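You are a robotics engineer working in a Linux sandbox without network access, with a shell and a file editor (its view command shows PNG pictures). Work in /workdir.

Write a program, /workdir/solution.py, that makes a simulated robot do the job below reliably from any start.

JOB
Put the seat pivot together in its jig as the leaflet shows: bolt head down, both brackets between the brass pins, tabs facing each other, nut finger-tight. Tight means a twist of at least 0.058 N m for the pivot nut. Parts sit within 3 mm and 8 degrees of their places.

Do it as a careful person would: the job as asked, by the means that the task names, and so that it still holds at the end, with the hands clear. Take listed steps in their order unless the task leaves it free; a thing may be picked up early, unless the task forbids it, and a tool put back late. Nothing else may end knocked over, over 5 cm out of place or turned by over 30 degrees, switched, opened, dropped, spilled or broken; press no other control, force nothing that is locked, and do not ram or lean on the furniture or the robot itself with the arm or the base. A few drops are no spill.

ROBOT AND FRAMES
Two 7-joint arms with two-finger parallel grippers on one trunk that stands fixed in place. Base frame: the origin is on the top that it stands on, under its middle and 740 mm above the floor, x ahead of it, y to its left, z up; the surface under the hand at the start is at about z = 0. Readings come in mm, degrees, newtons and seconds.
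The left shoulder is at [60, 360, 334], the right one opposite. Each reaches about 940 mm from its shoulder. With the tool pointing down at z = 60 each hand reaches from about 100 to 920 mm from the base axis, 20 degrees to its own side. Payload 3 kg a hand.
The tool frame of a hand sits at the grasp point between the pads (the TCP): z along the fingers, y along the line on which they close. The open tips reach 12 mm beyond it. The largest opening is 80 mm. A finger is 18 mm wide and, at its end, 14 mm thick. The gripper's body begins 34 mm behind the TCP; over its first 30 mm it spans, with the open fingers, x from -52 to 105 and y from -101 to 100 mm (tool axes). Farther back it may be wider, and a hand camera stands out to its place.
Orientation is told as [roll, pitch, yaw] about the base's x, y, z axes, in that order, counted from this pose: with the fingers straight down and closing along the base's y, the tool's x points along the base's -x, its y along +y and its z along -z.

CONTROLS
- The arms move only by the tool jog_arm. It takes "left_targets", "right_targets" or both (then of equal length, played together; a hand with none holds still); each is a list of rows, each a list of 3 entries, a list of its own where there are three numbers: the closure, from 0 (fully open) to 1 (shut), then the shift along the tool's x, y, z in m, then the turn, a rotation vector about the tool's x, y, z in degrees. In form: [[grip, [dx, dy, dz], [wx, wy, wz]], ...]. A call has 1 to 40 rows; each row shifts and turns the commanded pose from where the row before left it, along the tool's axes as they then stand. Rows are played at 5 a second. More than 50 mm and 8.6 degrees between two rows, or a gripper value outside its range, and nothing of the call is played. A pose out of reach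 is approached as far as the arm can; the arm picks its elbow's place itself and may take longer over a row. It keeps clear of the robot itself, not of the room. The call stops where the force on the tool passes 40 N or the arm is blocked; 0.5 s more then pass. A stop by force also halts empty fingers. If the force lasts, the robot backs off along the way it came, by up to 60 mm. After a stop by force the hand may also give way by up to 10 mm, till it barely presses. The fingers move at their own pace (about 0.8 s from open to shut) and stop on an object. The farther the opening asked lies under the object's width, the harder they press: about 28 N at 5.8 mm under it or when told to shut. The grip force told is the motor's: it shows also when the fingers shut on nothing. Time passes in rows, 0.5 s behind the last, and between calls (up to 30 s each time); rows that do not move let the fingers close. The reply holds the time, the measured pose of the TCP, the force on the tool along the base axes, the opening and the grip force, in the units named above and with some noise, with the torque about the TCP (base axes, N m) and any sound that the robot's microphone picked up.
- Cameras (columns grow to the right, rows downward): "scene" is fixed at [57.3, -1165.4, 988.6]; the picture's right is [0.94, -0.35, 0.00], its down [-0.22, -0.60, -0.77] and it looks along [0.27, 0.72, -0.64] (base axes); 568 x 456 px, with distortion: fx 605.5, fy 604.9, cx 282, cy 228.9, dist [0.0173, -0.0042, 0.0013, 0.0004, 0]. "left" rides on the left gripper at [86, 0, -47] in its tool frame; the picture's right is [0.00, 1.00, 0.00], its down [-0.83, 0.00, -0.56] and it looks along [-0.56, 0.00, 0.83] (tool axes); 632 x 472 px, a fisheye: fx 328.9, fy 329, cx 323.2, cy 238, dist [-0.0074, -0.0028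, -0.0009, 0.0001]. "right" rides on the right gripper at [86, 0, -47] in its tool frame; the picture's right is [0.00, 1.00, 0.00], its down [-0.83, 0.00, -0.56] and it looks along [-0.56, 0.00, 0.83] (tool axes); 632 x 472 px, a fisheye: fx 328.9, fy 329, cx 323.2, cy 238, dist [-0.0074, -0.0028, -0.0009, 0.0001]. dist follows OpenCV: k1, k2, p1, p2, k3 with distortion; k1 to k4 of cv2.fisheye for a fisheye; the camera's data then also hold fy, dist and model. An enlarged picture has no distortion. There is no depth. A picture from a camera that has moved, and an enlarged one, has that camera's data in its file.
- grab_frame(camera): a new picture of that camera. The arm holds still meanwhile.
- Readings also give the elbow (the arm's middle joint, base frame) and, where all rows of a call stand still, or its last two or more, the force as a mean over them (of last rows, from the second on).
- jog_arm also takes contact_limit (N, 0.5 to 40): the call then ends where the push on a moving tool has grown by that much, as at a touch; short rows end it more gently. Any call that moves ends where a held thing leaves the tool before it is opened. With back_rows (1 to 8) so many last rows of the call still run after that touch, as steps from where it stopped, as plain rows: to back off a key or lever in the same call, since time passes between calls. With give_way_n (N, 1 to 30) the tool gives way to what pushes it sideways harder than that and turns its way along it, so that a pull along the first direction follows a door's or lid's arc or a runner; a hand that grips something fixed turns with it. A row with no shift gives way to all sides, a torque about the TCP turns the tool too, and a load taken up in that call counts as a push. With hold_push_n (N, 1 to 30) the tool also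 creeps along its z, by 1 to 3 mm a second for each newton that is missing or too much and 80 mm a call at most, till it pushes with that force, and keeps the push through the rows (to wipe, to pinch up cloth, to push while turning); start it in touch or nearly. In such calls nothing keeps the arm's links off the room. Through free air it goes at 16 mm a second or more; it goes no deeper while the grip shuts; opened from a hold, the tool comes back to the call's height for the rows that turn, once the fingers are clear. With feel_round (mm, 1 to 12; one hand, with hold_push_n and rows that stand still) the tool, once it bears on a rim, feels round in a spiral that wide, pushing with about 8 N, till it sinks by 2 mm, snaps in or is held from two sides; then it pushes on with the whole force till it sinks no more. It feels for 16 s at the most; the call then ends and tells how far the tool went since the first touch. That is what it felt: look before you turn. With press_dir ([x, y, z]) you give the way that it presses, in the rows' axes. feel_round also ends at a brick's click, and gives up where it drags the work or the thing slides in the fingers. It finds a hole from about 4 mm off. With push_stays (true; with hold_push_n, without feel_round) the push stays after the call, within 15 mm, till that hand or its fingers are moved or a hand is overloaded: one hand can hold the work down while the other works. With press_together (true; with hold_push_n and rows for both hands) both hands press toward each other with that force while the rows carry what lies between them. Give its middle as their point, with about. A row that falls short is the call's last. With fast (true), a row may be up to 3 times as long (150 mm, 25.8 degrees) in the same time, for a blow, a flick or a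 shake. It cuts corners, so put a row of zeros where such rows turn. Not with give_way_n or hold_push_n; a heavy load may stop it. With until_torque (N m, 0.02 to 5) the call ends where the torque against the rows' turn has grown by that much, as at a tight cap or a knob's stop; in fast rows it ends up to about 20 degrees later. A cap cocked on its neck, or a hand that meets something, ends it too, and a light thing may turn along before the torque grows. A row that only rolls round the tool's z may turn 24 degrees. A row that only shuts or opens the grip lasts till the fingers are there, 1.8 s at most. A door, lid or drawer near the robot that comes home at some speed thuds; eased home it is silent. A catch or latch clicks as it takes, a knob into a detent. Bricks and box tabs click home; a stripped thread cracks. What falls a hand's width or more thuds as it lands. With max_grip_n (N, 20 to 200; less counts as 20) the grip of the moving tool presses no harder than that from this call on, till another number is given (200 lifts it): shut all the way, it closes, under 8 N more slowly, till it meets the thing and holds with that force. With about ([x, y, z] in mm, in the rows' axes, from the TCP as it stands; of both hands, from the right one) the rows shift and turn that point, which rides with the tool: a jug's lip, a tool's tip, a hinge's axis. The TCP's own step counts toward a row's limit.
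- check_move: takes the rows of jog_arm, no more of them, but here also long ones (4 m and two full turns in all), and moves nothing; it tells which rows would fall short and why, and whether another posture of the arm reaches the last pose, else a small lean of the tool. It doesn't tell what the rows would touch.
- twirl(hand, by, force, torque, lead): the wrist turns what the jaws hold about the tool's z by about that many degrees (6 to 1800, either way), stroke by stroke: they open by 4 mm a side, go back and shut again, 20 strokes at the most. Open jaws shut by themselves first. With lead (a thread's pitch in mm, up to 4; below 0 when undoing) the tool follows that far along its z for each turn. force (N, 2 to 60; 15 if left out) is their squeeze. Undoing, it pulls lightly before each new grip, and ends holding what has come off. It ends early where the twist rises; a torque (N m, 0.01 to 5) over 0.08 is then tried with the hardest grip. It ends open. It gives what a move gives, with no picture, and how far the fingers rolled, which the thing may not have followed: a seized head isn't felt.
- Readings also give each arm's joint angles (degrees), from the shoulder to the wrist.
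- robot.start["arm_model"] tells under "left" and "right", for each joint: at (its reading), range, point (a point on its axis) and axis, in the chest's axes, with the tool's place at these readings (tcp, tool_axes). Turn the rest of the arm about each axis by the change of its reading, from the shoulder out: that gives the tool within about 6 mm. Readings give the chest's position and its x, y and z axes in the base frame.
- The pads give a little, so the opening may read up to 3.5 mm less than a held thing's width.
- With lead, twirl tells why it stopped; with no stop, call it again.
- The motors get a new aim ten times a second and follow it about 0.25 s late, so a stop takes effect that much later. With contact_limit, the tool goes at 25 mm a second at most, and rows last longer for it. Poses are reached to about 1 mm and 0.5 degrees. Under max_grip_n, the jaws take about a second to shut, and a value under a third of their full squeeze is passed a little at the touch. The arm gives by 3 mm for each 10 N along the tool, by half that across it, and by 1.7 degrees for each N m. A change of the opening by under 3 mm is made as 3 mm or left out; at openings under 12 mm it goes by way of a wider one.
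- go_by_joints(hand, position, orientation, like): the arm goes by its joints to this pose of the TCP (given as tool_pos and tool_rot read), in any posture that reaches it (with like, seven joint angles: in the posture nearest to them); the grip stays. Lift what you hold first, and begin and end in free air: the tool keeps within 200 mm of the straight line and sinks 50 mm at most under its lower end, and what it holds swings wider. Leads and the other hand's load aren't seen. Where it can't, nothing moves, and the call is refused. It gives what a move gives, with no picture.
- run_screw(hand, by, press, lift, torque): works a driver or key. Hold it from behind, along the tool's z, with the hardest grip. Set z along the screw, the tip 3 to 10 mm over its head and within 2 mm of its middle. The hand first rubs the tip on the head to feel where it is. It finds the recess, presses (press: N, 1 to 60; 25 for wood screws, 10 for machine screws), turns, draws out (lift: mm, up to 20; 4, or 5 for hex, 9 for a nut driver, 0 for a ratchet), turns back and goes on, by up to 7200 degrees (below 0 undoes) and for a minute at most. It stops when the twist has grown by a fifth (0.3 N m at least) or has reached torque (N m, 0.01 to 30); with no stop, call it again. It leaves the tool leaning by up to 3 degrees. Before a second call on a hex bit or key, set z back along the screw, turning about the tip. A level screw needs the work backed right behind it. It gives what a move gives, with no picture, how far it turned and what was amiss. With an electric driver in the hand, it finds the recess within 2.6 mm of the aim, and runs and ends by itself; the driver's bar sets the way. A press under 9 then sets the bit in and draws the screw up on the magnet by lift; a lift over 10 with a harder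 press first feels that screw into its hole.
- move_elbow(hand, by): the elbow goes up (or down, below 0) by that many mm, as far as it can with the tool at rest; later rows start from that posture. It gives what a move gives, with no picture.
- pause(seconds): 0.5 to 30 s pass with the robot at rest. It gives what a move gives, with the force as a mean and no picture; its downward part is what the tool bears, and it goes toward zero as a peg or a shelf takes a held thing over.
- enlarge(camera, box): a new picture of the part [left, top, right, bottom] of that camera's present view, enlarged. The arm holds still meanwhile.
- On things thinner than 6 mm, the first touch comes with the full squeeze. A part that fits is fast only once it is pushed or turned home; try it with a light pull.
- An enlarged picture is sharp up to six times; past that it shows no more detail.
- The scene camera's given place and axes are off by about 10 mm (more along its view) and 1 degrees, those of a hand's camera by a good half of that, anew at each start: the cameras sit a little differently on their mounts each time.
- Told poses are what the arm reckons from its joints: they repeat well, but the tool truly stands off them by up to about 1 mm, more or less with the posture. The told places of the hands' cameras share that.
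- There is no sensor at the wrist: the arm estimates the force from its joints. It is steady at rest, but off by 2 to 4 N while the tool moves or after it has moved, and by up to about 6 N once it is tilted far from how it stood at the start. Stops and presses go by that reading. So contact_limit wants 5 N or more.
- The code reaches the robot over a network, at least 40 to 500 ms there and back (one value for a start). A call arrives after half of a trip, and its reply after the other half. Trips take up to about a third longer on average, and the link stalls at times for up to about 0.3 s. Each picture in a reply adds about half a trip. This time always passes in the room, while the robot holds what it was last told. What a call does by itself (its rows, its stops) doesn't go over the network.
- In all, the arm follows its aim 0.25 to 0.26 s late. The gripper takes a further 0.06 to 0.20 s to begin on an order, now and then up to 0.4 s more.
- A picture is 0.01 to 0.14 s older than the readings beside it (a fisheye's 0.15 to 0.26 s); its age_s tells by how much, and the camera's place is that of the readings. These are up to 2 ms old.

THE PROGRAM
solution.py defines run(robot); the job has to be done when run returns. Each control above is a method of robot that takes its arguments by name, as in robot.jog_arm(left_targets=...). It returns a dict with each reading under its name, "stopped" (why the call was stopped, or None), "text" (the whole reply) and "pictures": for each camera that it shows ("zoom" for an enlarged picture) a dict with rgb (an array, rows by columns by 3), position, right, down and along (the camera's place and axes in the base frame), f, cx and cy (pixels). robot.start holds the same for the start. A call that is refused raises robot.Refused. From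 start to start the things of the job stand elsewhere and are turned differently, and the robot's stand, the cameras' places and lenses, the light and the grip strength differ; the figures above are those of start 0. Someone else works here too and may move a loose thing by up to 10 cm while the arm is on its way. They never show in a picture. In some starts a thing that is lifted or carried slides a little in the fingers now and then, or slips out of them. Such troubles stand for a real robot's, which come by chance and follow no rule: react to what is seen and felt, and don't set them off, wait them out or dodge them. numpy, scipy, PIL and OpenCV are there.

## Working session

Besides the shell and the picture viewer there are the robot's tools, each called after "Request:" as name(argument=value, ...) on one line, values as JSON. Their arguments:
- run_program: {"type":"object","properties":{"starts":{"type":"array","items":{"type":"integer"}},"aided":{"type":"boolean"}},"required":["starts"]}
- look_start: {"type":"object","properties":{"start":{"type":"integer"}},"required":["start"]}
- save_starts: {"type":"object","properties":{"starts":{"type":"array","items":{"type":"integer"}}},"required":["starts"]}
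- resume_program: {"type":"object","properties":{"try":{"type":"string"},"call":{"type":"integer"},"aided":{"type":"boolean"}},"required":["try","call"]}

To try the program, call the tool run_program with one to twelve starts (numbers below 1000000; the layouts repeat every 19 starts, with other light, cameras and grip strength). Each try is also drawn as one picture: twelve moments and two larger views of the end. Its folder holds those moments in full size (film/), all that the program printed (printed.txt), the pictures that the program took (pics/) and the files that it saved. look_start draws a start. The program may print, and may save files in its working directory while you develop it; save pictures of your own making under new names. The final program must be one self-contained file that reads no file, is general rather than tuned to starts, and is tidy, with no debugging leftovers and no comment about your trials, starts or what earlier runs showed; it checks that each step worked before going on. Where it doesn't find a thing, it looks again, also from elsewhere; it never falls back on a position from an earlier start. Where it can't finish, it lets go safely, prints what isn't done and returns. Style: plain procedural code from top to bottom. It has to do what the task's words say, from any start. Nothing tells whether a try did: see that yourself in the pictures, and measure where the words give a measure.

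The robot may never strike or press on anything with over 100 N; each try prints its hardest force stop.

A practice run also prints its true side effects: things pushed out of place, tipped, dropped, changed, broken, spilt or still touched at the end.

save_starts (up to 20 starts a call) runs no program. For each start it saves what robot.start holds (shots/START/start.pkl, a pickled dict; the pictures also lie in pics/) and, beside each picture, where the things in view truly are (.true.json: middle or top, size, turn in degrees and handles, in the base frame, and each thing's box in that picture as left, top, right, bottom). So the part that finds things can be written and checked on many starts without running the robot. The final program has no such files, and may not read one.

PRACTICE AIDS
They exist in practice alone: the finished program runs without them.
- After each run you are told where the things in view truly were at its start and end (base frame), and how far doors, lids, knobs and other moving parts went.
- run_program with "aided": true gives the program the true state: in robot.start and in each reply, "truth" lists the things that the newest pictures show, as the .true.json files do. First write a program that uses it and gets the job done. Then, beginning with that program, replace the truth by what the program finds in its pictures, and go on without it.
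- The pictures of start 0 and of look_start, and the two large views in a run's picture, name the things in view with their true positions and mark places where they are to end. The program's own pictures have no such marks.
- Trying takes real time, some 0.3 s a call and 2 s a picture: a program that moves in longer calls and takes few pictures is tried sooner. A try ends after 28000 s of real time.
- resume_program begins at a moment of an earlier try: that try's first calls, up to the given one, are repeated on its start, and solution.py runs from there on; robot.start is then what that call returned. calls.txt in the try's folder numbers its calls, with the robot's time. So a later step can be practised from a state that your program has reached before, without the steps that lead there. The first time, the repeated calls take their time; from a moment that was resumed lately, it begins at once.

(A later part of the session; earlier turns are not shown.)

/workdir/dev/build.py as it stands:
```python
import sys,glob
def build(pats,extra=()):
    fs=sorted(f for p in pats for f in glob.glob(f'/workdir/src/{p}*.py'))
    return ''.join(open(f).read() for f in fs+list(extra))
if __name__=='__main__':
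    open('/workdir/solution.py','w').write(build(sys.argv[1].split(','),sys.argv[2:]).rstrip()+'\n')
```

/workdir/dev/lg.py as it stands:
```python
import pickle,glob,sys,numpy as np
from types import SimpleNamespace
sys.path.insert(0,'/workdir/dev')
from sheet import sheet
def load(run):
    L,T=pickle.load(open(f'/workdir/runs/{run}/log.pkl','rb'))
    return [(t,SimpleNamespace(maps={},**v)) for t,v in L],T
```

```bash
cd /workdir && cat src/60_job*
```

```text
# ---------------------------------------------------------------- picking up

def press(hand, goal, step, limit=6.0):
    """Move slowly to goal. Returns whether something was met on the way."""
    return bool(play(hand, rows_through(hand, [goal], step) + still(hand), contact_limit=limit))


def look_before_grasp(hand, thing):
    """Measure the part once more from just above it. Returns the change of its pose."""
    kind, pose = thing.kind, thing.pose
    middle = middle_of(kind, pose)
    if kind in BRACKETS:
        view, slack = close_up(hand, middle, 70), (1.5, 1.5, 0.7, 0.5, 0.5, 1)
    else:
        view, slack = close_up(hand, middle, 36 if kind == "tube" else 22), (2, 2, 0.3, 0, 0, 3)
    blockers = near_to(obstacles([thing]), np.array([middle, camera_of(view)[:3, 3]]), 50)
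    support, thing.pose = match(view, kind, [pose], shift(*middle), 5, slack, blockers)
    note("before grasp", kind, support, middle_of(kind, thing.pose) - middle, view=view, items=[(kind, thing.pose)])
    if support < 0.42:
        forget(thing)
        state.lost_at = middle
        raise Setback("the %s is no longer where it was" % kind)
    return thing.pose @ inverse(pose)


def holding(hand):
    held = state.held[hand]
    return held.width - 5 < state.reading[hand + "_finger_gap"] < held.width + 2.5


def check_grip(hand):
    if not holding(hand):
        raise Setback("the fingers do not hold the %s" % state.held[hand].kind)


def look_at_held(hand):
    """Measure how the part sits between the fingers."""
    check_grip(hand)
    held, tool = state.held[hand], tool_pose(hand)
    kind, pose = held.kind, tool @ held.pose
    pinch = tool @ shift(*held.pinch)
    if kind == "bolt":
        middle, radius = carry(pose, (0, 0, -40)), 62
    else:
        middle, radius = middle_of(kind, pose), {"tube": 36}.get(kind, 70 if kind in BRACKETS else 22)
    views = [close_up(hand, middle, radius)]
    rolls = (0, 6, -6, 12, -12, 20, -20) if kind in BRACKETS else (0,)
    poses = [pinch @ turn(x=roll) @ turn(y=angle) @ inverse(pinch) @ pose
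             for roll in rolls for angle in sorted(range(-12, 13, 2), key=abs)]
    support, pose = match(views[0], kind, poses, facing_plane(views[0], middle), 7,
                          (2, 0.5, 2, 2, 4, 2), about=pinch)
    if kind == "bolt":
        head = carry(pose, (0, 0, 3 - BOLT_LENGTH))
        views.append(close_up(hand, head, 16))
        poses = [pose @ turn(z=yaw) for yaw in range(-30, 30, 3)]
        pose = search(views[1:], kind, poses, 1.5, 0.25, plane=facing_plane(views[1], head), blockers=[])[0][1]
        support, pose = refine(views, kind, pose, (0.5, 0.5, 1, 0.3, 0.3, 3), 0.4, wobble=0)
    elif kind in BRACKETS:
        views.append(close_up(hand, pose[:3, 3], 24))
        support, pose = refine(views, kind, pose, (1, 1, 1, 1, 1, 1), 0.4, wobble=0)
    change = inverse(tool @ held.pose) @ pose
    note("held", kind, support, change[:3, 3], twist_of(change), state.reading[hand + "_finger_gap"], view=views[-1], items=[(kind, pose)])
    if support < 0.35:
        raise Setback("the %s cannot be made out between the fingers" % kind)
    held.pose = inverse(tool) @ pose


def pick_up(thing, plan):
    """Grasp the part as planned, lift it and see how it is held."""
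    kind, hand, poses, width = thing.kind, plan.hand, plan.poses, plan.width
    set_opening(hand, plan.opening)
    travel(hand, *poses)
    play(hand, still(hand))
    grasp = look_before_grasp(hand, thing) @ poses[1]
    glide(hand, backed_off(grasp, 30), length=15)
    for distance, step in ((8, 5), (3, 2.5), (0, 1.5)):
        if press(hand, backed_off(grasp, distance), step) and distance:
            raise Setback("the fingers met something above the %s" % kind)
    note("at grasp", (inverse(grasp) @ tool_pose(hand))[:3, 3])
    tool = tool_pose(hand)
    state.grip[hand] = 1.0
    play(hand, still(hand, 3))
    pose = inverse(tool) @ thing.pose
    points = carry(pose, skin(SOLIDS[kind], 2))
    pinched = points[(np.abs(points - (0, 0, 1)) < (9, width, 11)).all(1)]
    middle = (pinched.min(0) + pinched.max(0)) / 2
    forget(thing)
    state.held[hand] = SimpleNamespace(kind=kind, width=width, pinch=middle * (1, 0, 1),
                                       pose=shift(y=-middle[1]) @ pose, taken_at=tool,
                                       taken_from=thing.pose)
    check_grip(hand)
    glide(hand, shift(z=45) @ tool, length=9)
    look_at_held(hand)


# ---------------------------------------------------------------- putting in place

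FIRM = 30.0
TIGHT = 0.12
PITCH = 1.25


def nearest_alike(kind, seat, pose):
    """Of the poses in which the part sits in its seat, the one that is nearest to pose."""
    if kind in BRACKETS:
        return seat
    period = 60 if kind == "bolt" else 1
    flips = (0, 180) if kind in ("washer", "spacer", "tube") else (0,)
    return min((seat @ turn(z=yaw) @ turn(x=flip) for yaw in range(0, 360, period) for flip in flips),
               key=lambda each: np.linalg.norm(twist_of(inverse(each) @ pose)))


def leaning_to(tip):
    """The motion that takes the upright stack to one whose bolt points to tip."""
    foot = the("jig").pose @ shift(z=POCKET_FLOOR + 3)
    axis = unit(carry(inverse(foot), tip))
    return foot @ turn(*np.degrees(np.cross(UP, axis))) @ inverse(foot)


def carried_by(hand):
    held = state.held[hand]
    return [] if held is None else placed(tool_pose(hand) @ held.pose, SOLIDS[held.kind])


def look_at_jig(hand):
    """Measure the jig as this hand now sees it, and move the fitted parts' poses with it."""
    jig = the("jig")
    view = close_up(hand, carry(jig.pose, (18, 8, 45)), 85)
    support, pose = refine([view], "jig", jig.pose, (1.5, 1.5, 1, 0, 0, 0.15), 1.2,
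                           carried_by(hand) + fitted_solids())
    note("jig", support, pose[:3, 3], yaw_of(pose), view=view, items=[("jig", pose)])
    if support < 0.35:
        raise Setback("the jig cannot be made out")
    if not fitted_solids():
        view = close_up(hand, carry(pose, (0, 0, PLATE_TOP)), 18)
        support, pose = refine([view], "jig", pose, (0.3, 0.3, 0, 0, 0, 0), 0.4, carried_by(hand))
        note("pocket", support, pose[:3, 3], view=view, items=[("jig", pose)])
    change = pose @ inverse(jig.pose)
    for thing in state.things:
        if thing.fitted or thing is jig:
            thing.pose = change @ thing.pose


def look_at_tip(hand):
    """Measure where the fitted bolt's tip is; the bolt may lean in its pocket."""
    upright, blockers = seat_of("bolt"), carried_by(hand) + solids_of("jig")
    stack = fitted_solids()[len(SOLIDS["bolt"]):]
    view = close_up(hand, upright[:3, 3] - 4 * UP, 22)
    lean = leaning_to(bolt_at(view, upright, 12, blockers + stack)[1][:3, 3])
    support, pose = refine([view], "bolt", lean @ upright, (0.5, 0.5, 0.4, 0, 0, 0), 0.4,
                           blockers + placed(lean, stack))
    note("tip", support, pose[:3, 3] - upright[:3, 3], view=view, items=[("bolt", pose)])
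    if support < 0.35:
        raise Setback("the bolt's tip cannot be made out")
    return pose[:3, 3]


def lookout(hand, hover):
    """A pose beside hover from which the held part does not hide where it is to go."""
    held = state.held[hand]
    heights = (PLATE_TOP,) if held.kind == "bolt" else (POCKET_FLOOR + BOLT_LENGTH - 8, PIN_TOP)
    goal = carry(the("jig").pose, [(x, y, z) for x, y in arc((0, 0), 6, 0, 315, 8) for z in heights])
    carried = placed(held.pose, SOLIDS[held.kind]) + fingers(held.width)
    pins = placed(the("jig").pose, SOLIDS["jig"][-2:])
    points = hand_points(hand, 8)
    options = []
    for radius in (0, 8, 16, 26, 38):
        for offset in arc((0, 0), radius, 0, 330, 12):
            tool = shift(*offset) @ hover
            covered = hidden(placed(tool, carried) + pins, carry(tool, CAMERA_PLACE), goal, -1.5)
            options.append((covered.mean() + radius / 400, tool))
    for _, tool in sorted(options, key=lambda option: option[0]):
        if hand_room(points, steps(hover, tool, 8, 8), obstacles()) > 4:
            return tool
    return hover


def aim_at_seat(hand, hover):
    """From above the jig: the tool's poses for the part to meet the bolt, and to be seated."""
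    held = state.held[hand]
    glide(hand, lookout(hand, hover), length=20)
    look_at_held(hand)
    look_at_jig(hand)
    seat = nearest_alike(held.kind, seat_of(held.kind), tool_pose(hand) @ held.pose)
    seated = seat @ inverse(held.pose)
    entry = shift(z=entry_height(held.kind)) @ seated
    if held.kind == "nut":
        entry = leaning_to(look_at_tip(hand)) @ entry
    elif held.kind != "bolt":
        entry = shift(*look_at_tip(hand)[:2] - seat[:2, 3]) @ entry
    return entry, seated


def height_over(hand, pose):
    return tool_pose(hand)[2, 3] - pose[2, 3]


def feel_way_in(hand, entry):
    """Lower the held part to its entry and a little beyond. Returns whether it went in."""
    held = state.held[hand]
    limit = FIRM if held.kind == "tube" else 10
    rim_level = (entry @ held.pose)[2, 3]
    for height, step in ((9, 4), (4.5, 2), (1.5, 1.2)):
        if press(hand, shift(z=height) @ entry, step):
            break
    else:
        note("at entry", tool_pose(hand)[:3, 3] - entry[:3, 3], twist_of(inverse(entry) @ tool_pose(hand)))
        if press(hand, shift(z=-6) @ entry, 1.0, limit) and height_over(hand, entry) < -1.5:
            press(hand, shift(z=-6) @ entry, 1.0, FIRM)
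    note("went to", tool_pose(hand)[:3, 3] - entry[:3, 3], state.reading[hand + "_wrist_force"])
    if held.kind != "tube":
        look_at_held(hand)
    depth = rim_level - (tool_pose(hand) @ held.pose)[2, 3]
    note("depth", depth)
    return depth > 2.5


def let_go(hand):
    held = state.held[hand]
    set_opening(hand, held.width + 8)
    state.held[hand] = None


def slide_home(hand, hover, drop):
    """Bring the held part into its pocket or onto the bolt, and down to where it is let go."""
    kind = state.held[hand].kind
    limit = FIRM if kind == "tube" else 10
    for offset in [(0, 0), (0, 0)] + list(arc((0, 0), 0.6, 0, 300, 6)):
        entry, seated = aim_at_seat(hand, hover)
        glide(hand, shift(z=HOVER - 4) @ entry)
        if feel_way_in(hand, shift(*offset) @ entry):
            if height_over(hand, seated) > drop + 4:
                press(hand, shift(z=drop + 3) @ seated, 4, limit)
            met = press(hand, shift(z=drop or -1.5) @ seated, 1.0, limit)
            note("seated", met, drop, tool_pose(hand)[:3, 3] - seated[:3, 3], state.reading[hand + "_wrist_force"])
            check_grip(hand)
            return entry
        print("The %s did not go in; aiming anew" % kind)
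        glide(hand, shift(z=HOVER) @ entry, length=6)
    raise Setback("the %s does not go in" % kind)


def screw_on(hand, hover):
    """Set the held nut on the bolt's tip and turn it until it is tight."""
    entry, seated = aim_at_seat(hand, hover)
    glide(hand, shift(z=HOVER - 4) @ entry)
    press(hand, shift(z=4) @ entry, 2)
    press(hand, entry @ shift(z=4), 0.8)
    note("nut at", tool_pose(hand)[:3, 3] - entry[:3, 3], state.reading[hand + "_wrist_force"])
    check_grip(hand)
    state.tight = False
    for _ in range(6):
        reply = command("twirl", hand=hand, by=900, force=15, torque=TIGHT, lead=PITCH)
        note("twirl", reply["stopped"], reply["fingers rolled"], reply["strokes"], tool_pose(hand)[:3, 3] - seated[:3, 3], twist_of(inverse(entry) @ tool_pose(hand)))
        reached = "torque asked for" in (reply["stopped"] or "")
        state.tight = reached and abs(reply["fingers rolled"]) < 30
        if state.tight or height_over(hand, seated) < -3:
            break
    return entry


def height_on_bolt(view, thing):
    """Find a fitted part along the bolt. Returns the support and its height above its seat."""
    kind, seat = thing.kind, thing.pose
    others = solids_of("jig") + [solid for other in state.things if other.fitted
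                                 and other is not thing for solid in placed(other.pose, SOLIDS[other.kind])]
    if kind == "bolt":
        support, pose = bolt_at(view, seat, 3, others)
        height = np.linalg.norm((pose - seat)[:3, 3])
    else:
        top = POCKET_FLOOR + BOLT_LENGTH - seat[2, 3]
        turns = [turn(z=yaw) for yaw in range(0, 60, 10)] if kind == "nut" else [turn()]
        if kind in BRACKETS:
            turns = [turn(z=35) @ turn(y=droop) @ turn(z=-35) for droop in (0, 3, 6, 9)]
        poses = [shift(z=z) @ seat @ each for z in np.arange(0, top, 1.5) for each in turns]
        cell = cell_for(view, seat[:3, 3])
        guesses = search([view], kind, poses, 2, cell, 4, seat, others)
        fits = []
        for guess in [seat] + [pose for _, pose in guesses]:
            guess = shift(*(seat - guess)[:2, 3] / 2) @ guess
            fits.append(refine([view], kind, guess, (0.5, 0.5, 1.5, 1.5, 1.5, 2), 1.2, others))
        support, pose = max(fits, key=lambda fit: fit[0] - 0.002 * fit[1][2, 3])
        height = pose[2, 3] - seat[2, 3]
    note("on bolt", kind, support, height, (pose - seat)[:2, 3], tilt_of(pose), view=view, items=[(kind, pose)])
    return support, height


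def check_seated(hand, thing):
    """Look at the part just let go, from elsewhere if need be. Returns how high it sits."""
    middle = middle_of(thing.kind, thing.pose)
    radius = 70 if thing.kind in BRACKETS else 24 + HEIGHT.get(thing.kind, 0) / 2
    for yaws in (None, (0, 40, -40), (-80, -120, 80, 120)):
        try:
            if yaws:
                go_to_look([hand], middle, 220, 35, yaws, state.things)
            look_at_jig(hand)
            for lift in (0, 45) if thing.pose[2, 3] < 70 else (0,):
                support, height = height_on_bolt(close_up(hand, middle + lift * UP, radius), thing)
                if support > 0.38:
                    return height
        except Setback as setback:
            print("Could not look at the stack:", setback)
    forget(thing)
    state.lost_at = middle
    raise Setback("the %s is not in its place" % thing.kind)


def press_down(hand, thing):
    """Push the top part of the stack home, with a fingertip on each side of the bolt.

    Returns how high above its seat it then is.
    """
    top = thing.pose[2, 3] + HEIGHT[thing.kind] / 2
    points, ways = hand_skin(12, 3), []
    for yaw in range(0, 360, 30):
        home = pointing_down((*thing.pose[:2, 3], top + 12), yaw)
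        if hand_room(points, [shift(z=2) @ home], solids_of("jig", "leaflet")) > 2:
            ways.append((0, [shift(z=PIN_TOP + 50 - top) @ home, home]))
    poses = easiest(hand, ways)[1]
    if poses is None:
        raise Setback("the %s cannot be pressed down" % thing.kind)
    travel(hand, *poses)
    set_opening(hand, 12)
    before = the("jig").pose
    look_at_jig(hand)
    home = the("jig").pose @ inverse(before) @ poses[1]
    for limit in (FIRM, FIRM + 8):
        if height_over(hand, home) > 8:
            press(hand, shift(z=5) @ home, 3, limit)
        press(hand, shift(z=-14) @ home, 1.2, limit)
        height = height_over(hand, home)
        note("pressed", tool_pose(hand)[:3, 3] - home[:3, 3], state.reading[hand + "_wrist_force"], state.reading[hand + "_finger_gap"])
        if height < 2.2:
            break
    glide(hand, poses[0], length=12)
    return height


def put_in_place(hand):
    """Carry the held part to the jig, set it on its seat and see that it is there."""
    held = state.held[hand]
    kind = held.kind
    seats = [seat_of(kind) @ turn(z=yaw) for yaw in range(0, 360, 60)] if kind == "bolt" else None
    poses = easiest(hand, ways_to_put(kind, inverse(held.pose), held.width, 0, seats))[1]
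    if poses is None:
        raise Setback("the %s cannot be put in place as it is held" % kind)
    drop = poses[1][2, 3] - poses[0][2, 3] + entry_height(kind) + HOVER
    travel(hand, *poses)
    entry = screw_on(hand, poses[0]) if kind == "nut" else slide_home(hand, poses[0], drop)
    let_go(hand)
    thing = add_thing(kind, seat_of(kind))
    thing.fitted = True
    glide(hand, shift(z=(entry - tool_pose(hand))[2, 3] + HOVER + 10) @ tool_pose(hand), length=12)
    if kind == "tube":
        press_down(hand, thing)
    height = check_seated(hand, thing)
    if height > 3 and kind != "nut" and thing.pose[2, 3] > 50 and kind != "bolt":
        press_down(hand, thing)


# ---------------------------------------------------------------- the job

def withdraw(hand):
    """Raise a hand that stands close to things."""
    tool = tool_pose(hand)
    if hand_room(hand_points(hand, 10), [tool], obstacles() + TABLE, 60) < 30:
        play(hand, rows_through(hand, [backed_off(tool, 45)], 8) + still(hand), contact_limit=15)


def set_down(hand):
    """Set the held part down in a free place."""
    held = state.held[hand]
    withdraw(hand)
    poses = easiest(hand, ways_to_set_down(hand))[1]
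    if poses is None:
        raise Setback("there is no place to set the %s down" % held.kind)
    travel(hand, *poses)
    if not press(hand, shift(z=6) @ poses[1], 4):
        press(hand, poses[1], 1.2)
    check_grip(hand)
    add_thing(held.kind, tool_pose(hand) @ held.pose)
    let_go(hand)
    withdraw(hand)


def set_aside(thing):
    """Move a part that lies awkwardly to the open table."""
    plan = plan_grasp(thing, for_jig=False)
    if plan is None:
        raise Setback("there is no way to grasp the %s" % thing.kind)
    print("Moving the %s to a better place" % thing.kind)
    pick_up(thing, plan)
    set_down(plan.hand)


def clear_the_jig():
    """Move the small parts away that the growing stack would hem in."""
    for thing in list(state.things):
        if (thing.kind in SMALL and np.linalg.norm((thing.pose - the("jig").pose)[:2, 3]) < 260
                and hemmed_in_later(thing)):
            seen = inspect(thing.kind, thing.pose)
            if seen is not None:
                set_aside(seen)


def recover():
    """After a setback: empty the hands, and look for a part that has gone astray."""
    for hand in HANDS:
        held = state.held[hand]
        if held is not None:
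            play(hand, still(hand, 4))
            if holding(hand):
                set_down(hand)
            else:
                state.lost_at = middle_of(held.kind, tool_pose(hand) @ held.pose)
                let_go(hand)
        withdraw(hand)
    if state.lost_at is not None:
        place, state.lost_at = state.lost_at, None
        look_around(place)


def persist(what, action, *arguments):
    """Carry out an action, in several attempts if need be."""
    for attempt in range(7):
        try:
            if attempt:
                recover()
            return action(*arguments)
        except Setback as setback:
            print("Setback with %s: %s" % (what, setback))
    raise Setback("gave up on %s" % what)


def fit(step):
    """Fetch the part of this step and put it in place."""
    if steps_done() > step:
        return
    thing = locate(ORDER[step])
    plan = plan_grasp(thing, for_jig=True)
    if plan is None:
        set_aside(thing)
        raise Setback("it had to be moved first")
    pick_up(thing, plan)
    put_in_place(plan.hand)


def finish():
    """Leave the hands empty and clear of the work."""
    for hand in HANDS:
        for action in (set_down, let_go, withdraw, park):
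            try:
                if state.held[hand] is not None or action in (withdraw, park):
                    action(hand)
            except Setback as setback:
                print("While clearing the %s hand: %s" % (hand, setback))


def get_bearings():
    """Survey the table, find how the cameras sit, and note where everything is."""
    wide, closer = survey()
    note_fixtures(wide, closer)
    for hand in HANDS:
        calibrate(hand)
    jig = the("jig").pose
    note_fixtures(wide, closer)
    the("jig").pose = jig
    note_parts(closer)


def run(robot):
    begin(robot)
    try:
        persist("finding the jig", get_bearings)
        persist("clearing the jig", clear_the_jig)
        for step, kind in enumerate(ORDER):
            persist("the " + kind, fit, step)
        print("The seat pivot is assembled and its nut is tight." if state.tight
              else "Not done: the nut is not tight.")
    except Setback as setback:
        print("Not done (%s). Still to be fitted: %s." % (setback, ", ".join(ORDER[steps_done():])))
    finish()
```

```bash
cd /workdir && cat src/50_grasp* dev/dbg.py dev/env.py
```

```text
# ---------------------------------------------------------------- choosing a grasp
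#
# A hold is (drawback, pose of the tool in the part's frame, width between the fingers).

TABLE = [block((-300, -1200, -50), (1200, 1200, 0))]
HOVER = 20.0
SPARES = (8.0, 4.5)


def holds_about(drawback, frame, width, leans, depths, offsets=(0,)):
    """Holds from above the frame: the tool leans, and stands back and aside by so much."""
    return [(drawback + abs(lean) / 25 + 0.5 * rank + abs(offset) / 5,
             frame @ pointing_down((0, 0, 0), 0, lean) @ shift(offset, 0, -depth), width)
            for lean in leans for rank, depth in enumerate(depths) for offset in offsets]


def bracket_holds(kind):
    """Holds across the edges of a bracket's strip and of its tab."""
    holds = []
    for way in (turn(), turn(z=180)):
        for length in np.r_[0:BEND_END + SECOND_LEG:6]:
            curved = np.clip(min(length - LEG + 9, BEND_END + 9 - length), 0, 9)
            bulge = curved ** 2 / 24
            drawback = 0.3 + 0.2 * bulge + 1.0 * (0 < curved < 9) + 1.5 * (length < 15)
            for roll in (0, 10, -10, 20, -20):
                sink = STRIP * np.sin(np.radians(abs(roll)))
                holds += holds_about(drawback + abs(roll) / 8,
                                     on_strip(length) @ shift(y=bulge / 2) @ turn(x=roll) @ way,
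                                     2 * STRIP + bulge, (0, 15, -15, -30, -45),
                                     np.array([4, 7, 9.5, 11]) - sink)
        for length, drawback in ((11, 0.2), (17, 0.2), (22, 0.9)):
            for roll in (0, 10, -10):
                frame = on_strip(BEND_END + SECOND_LEG) @ turn(x=roll) @ way
                frame[:3, 3] = carry(tab_frame(1 if kind == "lower bracket" else -1), (length, 0, 0))
                holds += holds_about(drawback + abs(roll) / 8, frame, 2 * STRIP,
                                     (0, 8, 16, -8, -16, -30, -45),
                                     (0, 4) if kind == "lower bracket" else (0, 4, 8, 12), (0, 3, -3))
    return holds


@cache
def holds_on(kind):
    """The ways to hold a part, the best first."""
    if kind == "bolt":
        holds = holds_about(0, shift(z=-16), 8.0, (0, -20, -45), (0,))
        holds += holds_about(0, shift(z=-16), 8.0, (-70, -82), (0, 6, 9, 10.5))
    elif kind == "nut":
        holds = holds_about(0, shift(z=1), 13.0, (0,), (9.2,), (0, 3, -3))
    elif kind in BRACKETS:
        holds = bracket_holds(kind)
    elif kind == "tube":
        holds = holds_about(0, shift(z=17), 22.0, (0, 15, -15, -30, -45), (0, 4))
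        holds += holds_about(0, shift(z=10), 22.0, (-70, -80, -88), (3, 6, 8.5), (0, 7, -7))
    else:
        depths = (4, 7, 9.5, 11.2) if kind == "washer" else (7.9, 9.5, 11.5, 13.5)
        width = 2 * RADIUS[kind]
        holds = holds_about(0, np.eye(4), width, (0, 15, -15, -30, -45), depths, (0, 4, -4))
        holds += holds_about(0, np.eye(4), width, (-70, -80), (5, 7, 9), (0, 4, -4, 7, -7))
    return sorted(holds, key=lambda hold: hold[0])


def look_alikes(kind, pose):
    """The poses in which the part would look the same as at pose."""
    if kind in BRACKETS:
        return [pose]
    if kind == "nut":
        return [pose @ turn(z=yaw) for yaw in range(30, 390, 60)]
    if tilt_of(pose) > 5:
        pose = pose @ turn(z=-np.degrees(np.arctan2(pose[2, 0], pose[2, 1])) + 90)
    flips = (0,) if kind == "bolt" else (0, 180)
    return [pose @ turn(x=flip) @ turn(z=yaw) for flip in flips for yaw in range(0, 360, 15)]


def seat_at(step):
    """Where the part of this step of the leaflet belongs."""
    if step == 0:
        return the("jig").pose @ shift(z=POCKET_FLOOR + BOLT_LENGTH)
    below = sum(HEIGHT[kind] for kind in ORDER[1:step])
    return the("jig").pose @ shift(z=PLATE_TOP + below + HEIGHT[ORDER[step]] / 2)


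def seat_of(kind):
    """Where the bolt, or else the next part, belongs."""
    return seat_at(ORDER.index(kind, 0 if kind == "bolt" else steps_done()))


def steps_done():
    return sum(thing.fitted for thing in state.things)


def entry_height(kind):
    """How far above its seat the part is when it first meets the pocket or the bolt."""
    if kind == "bolt":
        return PLATE_TOP - POCKET_FLOOR
    return POCKET_FLOOR + BOLT_LENGTH - seat_of(kind)[2, 3] + HEIGHT[kind] / 2


@cache
def hand_skin(opening, margin):
    """Points on the fingers, and on the hand's body grown by margin."""
    body = [(frame, half + margin, radius + margin) for frame, half, radius in HAND_BODY]
    return np.vstack([skin(fingers(opening), 3.5), skin(body, 6.5)])


def backed_off(tool, distance):
    """The tool drawn back along the steepest line that keeps between the fingers."""
    way = unit(UP - tool[:3, 1] * tool[2, 1])
    return shift(*distance * way) @ tool


def ways_to_take(thing, hold, opening, solids):
    """A list of (drawback, poses from above the part to lifted), for one hold."""
    points = hand_skin(opening, 2)
    itself = placed(thing.pose, SOLIDS[thing.kind])
    ways = []
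    for pose in look_alikes(thing.kind, thing.pose):
        tool = pose @ hold
        lean = 180 - tilt_of(tool)
        if lean > 55 or any(hand_room(points[::n], [tool], solids, 2) < 1 for n in (12, 1)):
            continue
        room = hand_room(points, [backed_off(tool, d) for d in (6, 14, 26, 45)], solids, 8)
        if room > 1.2 and hand_room(points, [backed_off(tool, d) for d in (0, 12, 25)], itself) > 1:
            ways.append((2.5 * max(0, 1 - room / 7) + (lean / 40) ** 2,
                         [backed_off(tool, 50), tool, shift(z=45) @ tool]))
    return sorted(ways, key=lambda way: way[0])


def surroundings(thing):
    return near_to(obstacles([thing]) + TABLE, thing.pose[:3, 3], 280)


def ways_to_put(kind, hold, width, margin, seats=None):
    """A list of (drawback, poses from above the jig to where the part is let go)."""
    seat, entry = seat_of(kind), entry_height(kind)
    points, solids = hand_skin(width + 8, margin), obstacles() + TABLE
    may_drop = {"washer": entry - 12, "spacer": entry - 12, "tube": 30, "lower bracket": 40}.get(kind, 0)
    ways = []
    for pose in seats or look_alikes(kind, seat):
        tool = pose @ hold
        if tilt_of(tool) < 95:
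            continue
        heights = np.r_[np.arange(entry + HOVER, 0, -5), 0]
        near = near_to(solids, np.array([carry(shift(z=z) @ tool, points) for z in heights[[0, -1]]]), 12)
        drop, least = np.inf, 10.0
        for z in heights:
            room = hand_room(points, [shift(z=z) @ tool], near, 12)
            if room + 1.5 * (z < 3) < 1 + margin / 2:
                break
            drop, least = z, min(least, room + 10 * (z < max(0, may_drop) + 9))
        if drop > max(0, may_drop):
            continue
        hover = shift(z=heights[0]) @ tool
        target = carry(seat, (0, 0, entry - HEIGHT[kind] / 2)) if kind != "bolt" else carry(
            seat, (0, 0, entry - BOLT_LENGTH))
        hides = not in_sight(carry(hover, CAMERA_PLACE), target, solids_of("jig"))
        tight = 1 - least / 10
        ways.append((drop / (12 if kind in BRACKETS else 100) + 2 * hides + 2 * tight, [hover, shift(z=drop) @ tool]))
    return sorted(ways, key=lambda way: way[0])


def easiest(hand, ways, bound=np.inf):
    """The way that has the least drawback for this arm: (drawback, poses)."""
    best = (np.inf, None)
    here = tool_pose(hand)
    ranked = sorted((drawback + np.linalg.norm(twist_of(inverse(turn(y=180)) @ poses[0])) / 400, i)
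                    for i, (drawback, poses) in enumerate(ways))
    for drawback, i in ranked:
        if drawback + 1.0 > min(best[0], bound):
            break
        cost = drawback + best_posture(hand, ways[i][1])[0]
        if cost < best[0]:
            best = (cost, ways[i][1])
    return best


def plan_grasp(thing, for_jig):
    """The best grasp: hand, poses, width and opening. It may have to suit the jig as well."""
    best, solids = SimpleNamespace(cost=np.inf), surroundings(thing)
    options = [(drawback + 2 * SPARES.index(spare), hold, width, width + spare)
               for drawback, hold, width in holds_on(thing.kind) for spare in SPARES]
    for drawback, hold, width, opening in sorted(options, key=lambda option: option[0]):
        if drawback + 1.5 > best.cost:
            break
        takes = ways_to_take(thing, hold, opening, solids)
        if not takes or drawback + takes[0][0] + 1.5 > best.cost:
            continue
        puts = ways_to_put(thing.kind, hold, width, 3) if for_jig else [(0, None)]
        if not puts:
            continue
        for hand, cost in zip(hands_for(thing.pose[:3, 3]), (drawback, drawback + 0.5)):
            take, poses = easiest(hand, takes, best.cost - cost - puts[0][0] - 0.5)
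            cost += take
            if poses is not None and for_jig:
                cost += easiest(hand, puts, best.cost - cost)[0]
            if cost < best.cost:
                best = SimpleNamespace(cost=cost, hand=hand, poses=poses, width=width, opening=opening)
    note("grasp cost", best.cost)
    return best if np.isfinite(best.cost) else None


def hemmed_in_later(thing):
    """Whether the growing stack would make this part much harder to grasp than it is now."""
    turn_comes = len(ORDER) - 1 - ORDER[::-1].index(thing.kind)
    stack = [solid for step in range(turn_comes)
             for solid in placed(seat_at(step), SOLIDS[ORDER[step]])]

    def least_drawback(solids):
        best = np.inf
        for drawback, hold, width in holds_on(thing.kind):
            if drawback < best:
                takes = ways_to_take(thing, hold, width + SPARES[0], solids)
                best = min([best] + [drawback + take[0] for take in takes])
        return best

    solids = surroundings(thing)
    return least_drawback(solids + stack) > least_drawback(solids) + 1.5


def ways_to_set_down(hand):
    """A list of (drawback, poses) that set the held part, as it lay, on the open table."""
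    held = state.held[hand]
    tool = held.taken_from @ inverse(held.pose)
    if abs(tilt_of(tool) - tilt_of(held.taken_at)) > 4:
        tool = held.taken_at
    if held.kind == "bolt" and tilt_of(held.taken_from) < 10:
        return [(0, [shift(z=45) @ tool, tool])]
    middle = middle_of(held.kind, tool @ held.pose)
    lowest = min(carry(tool @ held.pose, skin(SOLIDS[held.kind], 3))[:, 2].min(),
                 carry(tool, hand_skin(held.width + 8, 2))[:, 2].min() - 1)
    grid = np.array([(x, y, 5.0) for x in range(260, 561, 30) for y in range(-540, 361, 30)])
    wanted = 110 if held.kind in BRACKETS + ("bolt",) else 65
    gaps = np.minimum(distance_to(obstacles(), grid),
                      distance_to(solids_of("jig", "leaflet"), grid) - 45)
    costs = 8 * np.maximum(1 - gaps / wanted, 0) + np.linalg.norm(grid - middle, axis=1) / 300
    ways = []
    for i in np.argsort(costs)[:5]:
        for yaw in range(0, 360, 45):
            down = shift(*grid[i, :2], -lowest) @ turn(z=yaw) @ shift(*-middle[:2]) @ tool
            if hand_room(hand_points(hand, 6), [down, shift(z=45) @ down], obstacles()) > 12:
                ways.append((costs[i], [shift(z=45) @ down, down]))
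    return ways




import pickle,time,os,traceback,sys
LOG=[]; CALLS=[0]; T0=time.time()
np.set_printoptions(precision=2,suppress=True,linewidth=170)
def _fmt(a): return '%.2f'%a if isinstance(a,float) else str(a)
def _draw(view,items):
    im=(255*(view.rgb/255.)**.7).astype(np.uint8).copy()
    for j,(kind,pose) in enumerate(items):
        e=shown_edges(view,kind,pose,[])
        for u in pixels_of(view,carry(pose,e[:,:3])): cv2.circle(im,(int(u[0]*16),int(u[1]*16)),14,[(0,255,0),(255,0,255)][j%2],-1,cv2.LINE_AA,4)
    return im
def note(*a,view=None,items=()):
    tag=''
    if view is not None:
        os.makedirs('n',exist_ok=True); n=len(LOG); LOG.append(1); tag='[%d]'%n
        cv2.imwrite('n/%03d.jpg'%n,_draw(view,items)[...,::-1])
        pickle.dump(({k:x for k,x in vars(view).items() if k!='maps'},items,dict(state.mount),[vars(t) for t in state.things],a),open('n/%03d.pkl'%n,'wb'))
    open('notes.txt','a').write(' '.join(['c%d %.0fs'%(CALLS[0],state.reading['clock']),tag]+[_fmt(x) for x in a])+'\n')
_print=print
NP=[0]
def print(*a):
    note('PRINT',*a); NP[0]+=1
    if NP[0]>24: raise RuntimeError('dev: too many setbacks')
    if str(a[0]).startswith(('Not done','The seat','CRASH')): _print(*a)
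_command=command
def command(name,**a):
    r=_command(name,**a); CALLS[0]+=1
    if r.get('stopped') and name!='twirl' and 'contact_limit' not in a: note('STOPPED',name,r['stopped'][:90],joints_of('left'),joints_of('right'),a.get('like',''))
    return r
def _snap(tag):
    pickle.dump({k:v for k,v in vars(state).items() if k not in('robot','reading')}|{'start':state.robot.start,'reading':{k:v for k,v in state.reading.items() if k!='pictures'}},open('state_%d.pkl'%CALLS[0],'wb')); note('=====',tag,'cpu %.0f real %.0f'%(time.process_time(),time.time()-T0))
_fit=fit
def fit(step): _snap('fit '+ORDER[step]); return _fit(step)
_clear=clear_the_jig
def clear_the_jig(): _snap('clear'); return _clear()
_put_in_place=put_in_place
def put_in_place(hand): _snap('put '+hand); return _put_in_place(hand)
_run=run
def resume(robot):
    """dev: go on from the snapshot named in /workdir/resume.txt"""
    f=open('/workdir/resume.txt').read().strip(); d=pickle.load(open('/workdir/runs/'+f,'rb')); CALLS[0]=int(f.split('_')[-1][:-4])
    st=pickle.load(open('/workdir/shots/%d/start.pkl'%(int(f.split('start')[1].split('/')[0])%19),'rb'))
    class R:
        def __getattr__(s,k): return d.get('start',st) if k=='start' else getattr(robot,k)
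    state.lost_at=None
    for k,v in d.items(): setattr(state,k,v)
    state.robot=R(); state.reading=robot.start if 'left_tool_pos' in robot.start else state.reading
    if os.path.exists('/workdir/exp.py'): return exec(open('/workdir/exp.py').read(),globals())
    for h in HANDS:
        if state.held[h] is not None:
            try: put_in_place(h)
            except Setback as e: print(e); recover()
    if not steps_done(): persist('clearing',clear_the_jig)
    for step in range(steps_done(),9): persist(ORDER[step],fit,step)
    finish()
def run(robot):
    try: resume(robot) if robot.start['clock']>1 else _run(robot)
    except Exception: note(traceback.format_exc()[-900:]); _print('CRASH')
    note('END cpu %.0f real %.0f'%(time.process_time(),time.time()-T0))
import sys,pickle,time,os
sys.path.insert(0,'/workdir/dev')
from build import build
from lg import *
exec(compile(build(os.environ.get('PARTS','0,1,2,3,4,5,6').split(',')),'<src>','exec'))
np.set_printoptions(precision=1,suppress=True,linewidth=170)
def setup(i):
    begin(SimpleNamespace(start=pickle.load(open(f'/workdir/shots/{i%19}/start.pkl','rb'))))
def survey_log(i): setup(i); return load('%s_start%d'%('006' if i<10 else '007',i))
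def draw(view,items,blockers=(),gamma=0.7):
    im=(255*(view.rgb/255.)**gamma).astype(np.uint8).copy()
    for j,(kind,pose) in enumerate(items):
        e=shown_edges(view,kind,pose,list(blockers))
        for u in pixels_of(view,carry(pose,e[:,:3])): cv2.circle(im,(int(u[0]*16),int(u[1]*16)),16,[(0,255,0),(255,0,255),(255,255,0),(0,255,255)][j%4],-1,cv2.LINE_AA,4)
    return im
def truths(T,name): return [t for t in T if name in t['name']]
def cal_log(run):
    setup(int(run.split('start')[1])); L,T=load(run); m,th=pickle.load(open(f'/workdir/runs/{run}/state.pkl','rb'))
    state.mount=m; state.things=[SimpleNamespace(kind=k,pose=p,fitted=False) for k,p in th if k in SOLIDS]; return L,T
def bright(v,g=0.7): return (255*(v.rgb/255.)**g).astype(np.uint8)
def rough_log(i):
    """survey log with the mounts roughly fitted to the true boards"""
    L,T=survey_log(i); f=f'/workdir/dev/cache/rough{i}.pkl'
    if not os.path.exists(f):
        W=[v for t,v in L if t=='wide']; th=[]
        for h,kind,V in(('left','board',W[:2]),('right','rest',W[2:])):
            t=truths(T,{'rest':'bracket rest'}.get(kind,kind))[0]; p=shift(*t['centre'][:2])@turn(z=t['yaw'])
            q=max([refine([v],kind,search([v],kind,[p],30,2)[0][1],ON_TABLE,3) for v in V],key=lambda r:r[0])[1]
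            state.mount[h]=shift(*V[0].told[:3,:3].T@(p[:3,3]-q[:3,3])); refine(V,kind,p,(.3,.3,0,0,0,.3),4,mount_play=1,rounds=20); th.append((kind,p))
        th+=[('leaflet',find_fixture(W[1:3],"leaflet",270,range(-120,-60,2),0,4)[1]),('jig',find_fixture(W[1:3],'jig',0,range(-100,-80,2),14,3)[1])]
        os.makedirs('/workdir/dev/cache',exist_ok=True); pickle.dump((state.mount,th),open(f,'wb'))
    state.mount,th=pickle.load(open(f,'rb')); state.things=[SimpleNamespace(kind=k,pose=p,fitted=False) for k,p in th]; return L,T
def note(*a): print(*a)
def zooms(L):
    S=[v for t,v in L if t=='survey']
    for j,v in enumerate(S): v.target=np.array([(210,480)[j%2],v.told[1,3],0])
    return S
def restore(path):
    """load a state_<call>.pkl snapshot"""
    import re
    setup(int(re.search(r'start(\d+)',path).group(1))); d=pickle.load(open('/workdir/runs/'+path,'rb'))
    for k,v in d.items(): setattr(state,k,v)
def noted(path):
    """load an annotated view n/NNN.pkl -> view, items"""
    import re
    setup(int(re.search(r'start(\d+)',path).group(1))); v,items,m,th,a=pickle.load(open('/workdir/runs/'+path,'rb'))
    state.mount=m; state.things=[SimpleNamespace(**t) for t in th]; return SimpleNamespace(maps={},**v),items
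```

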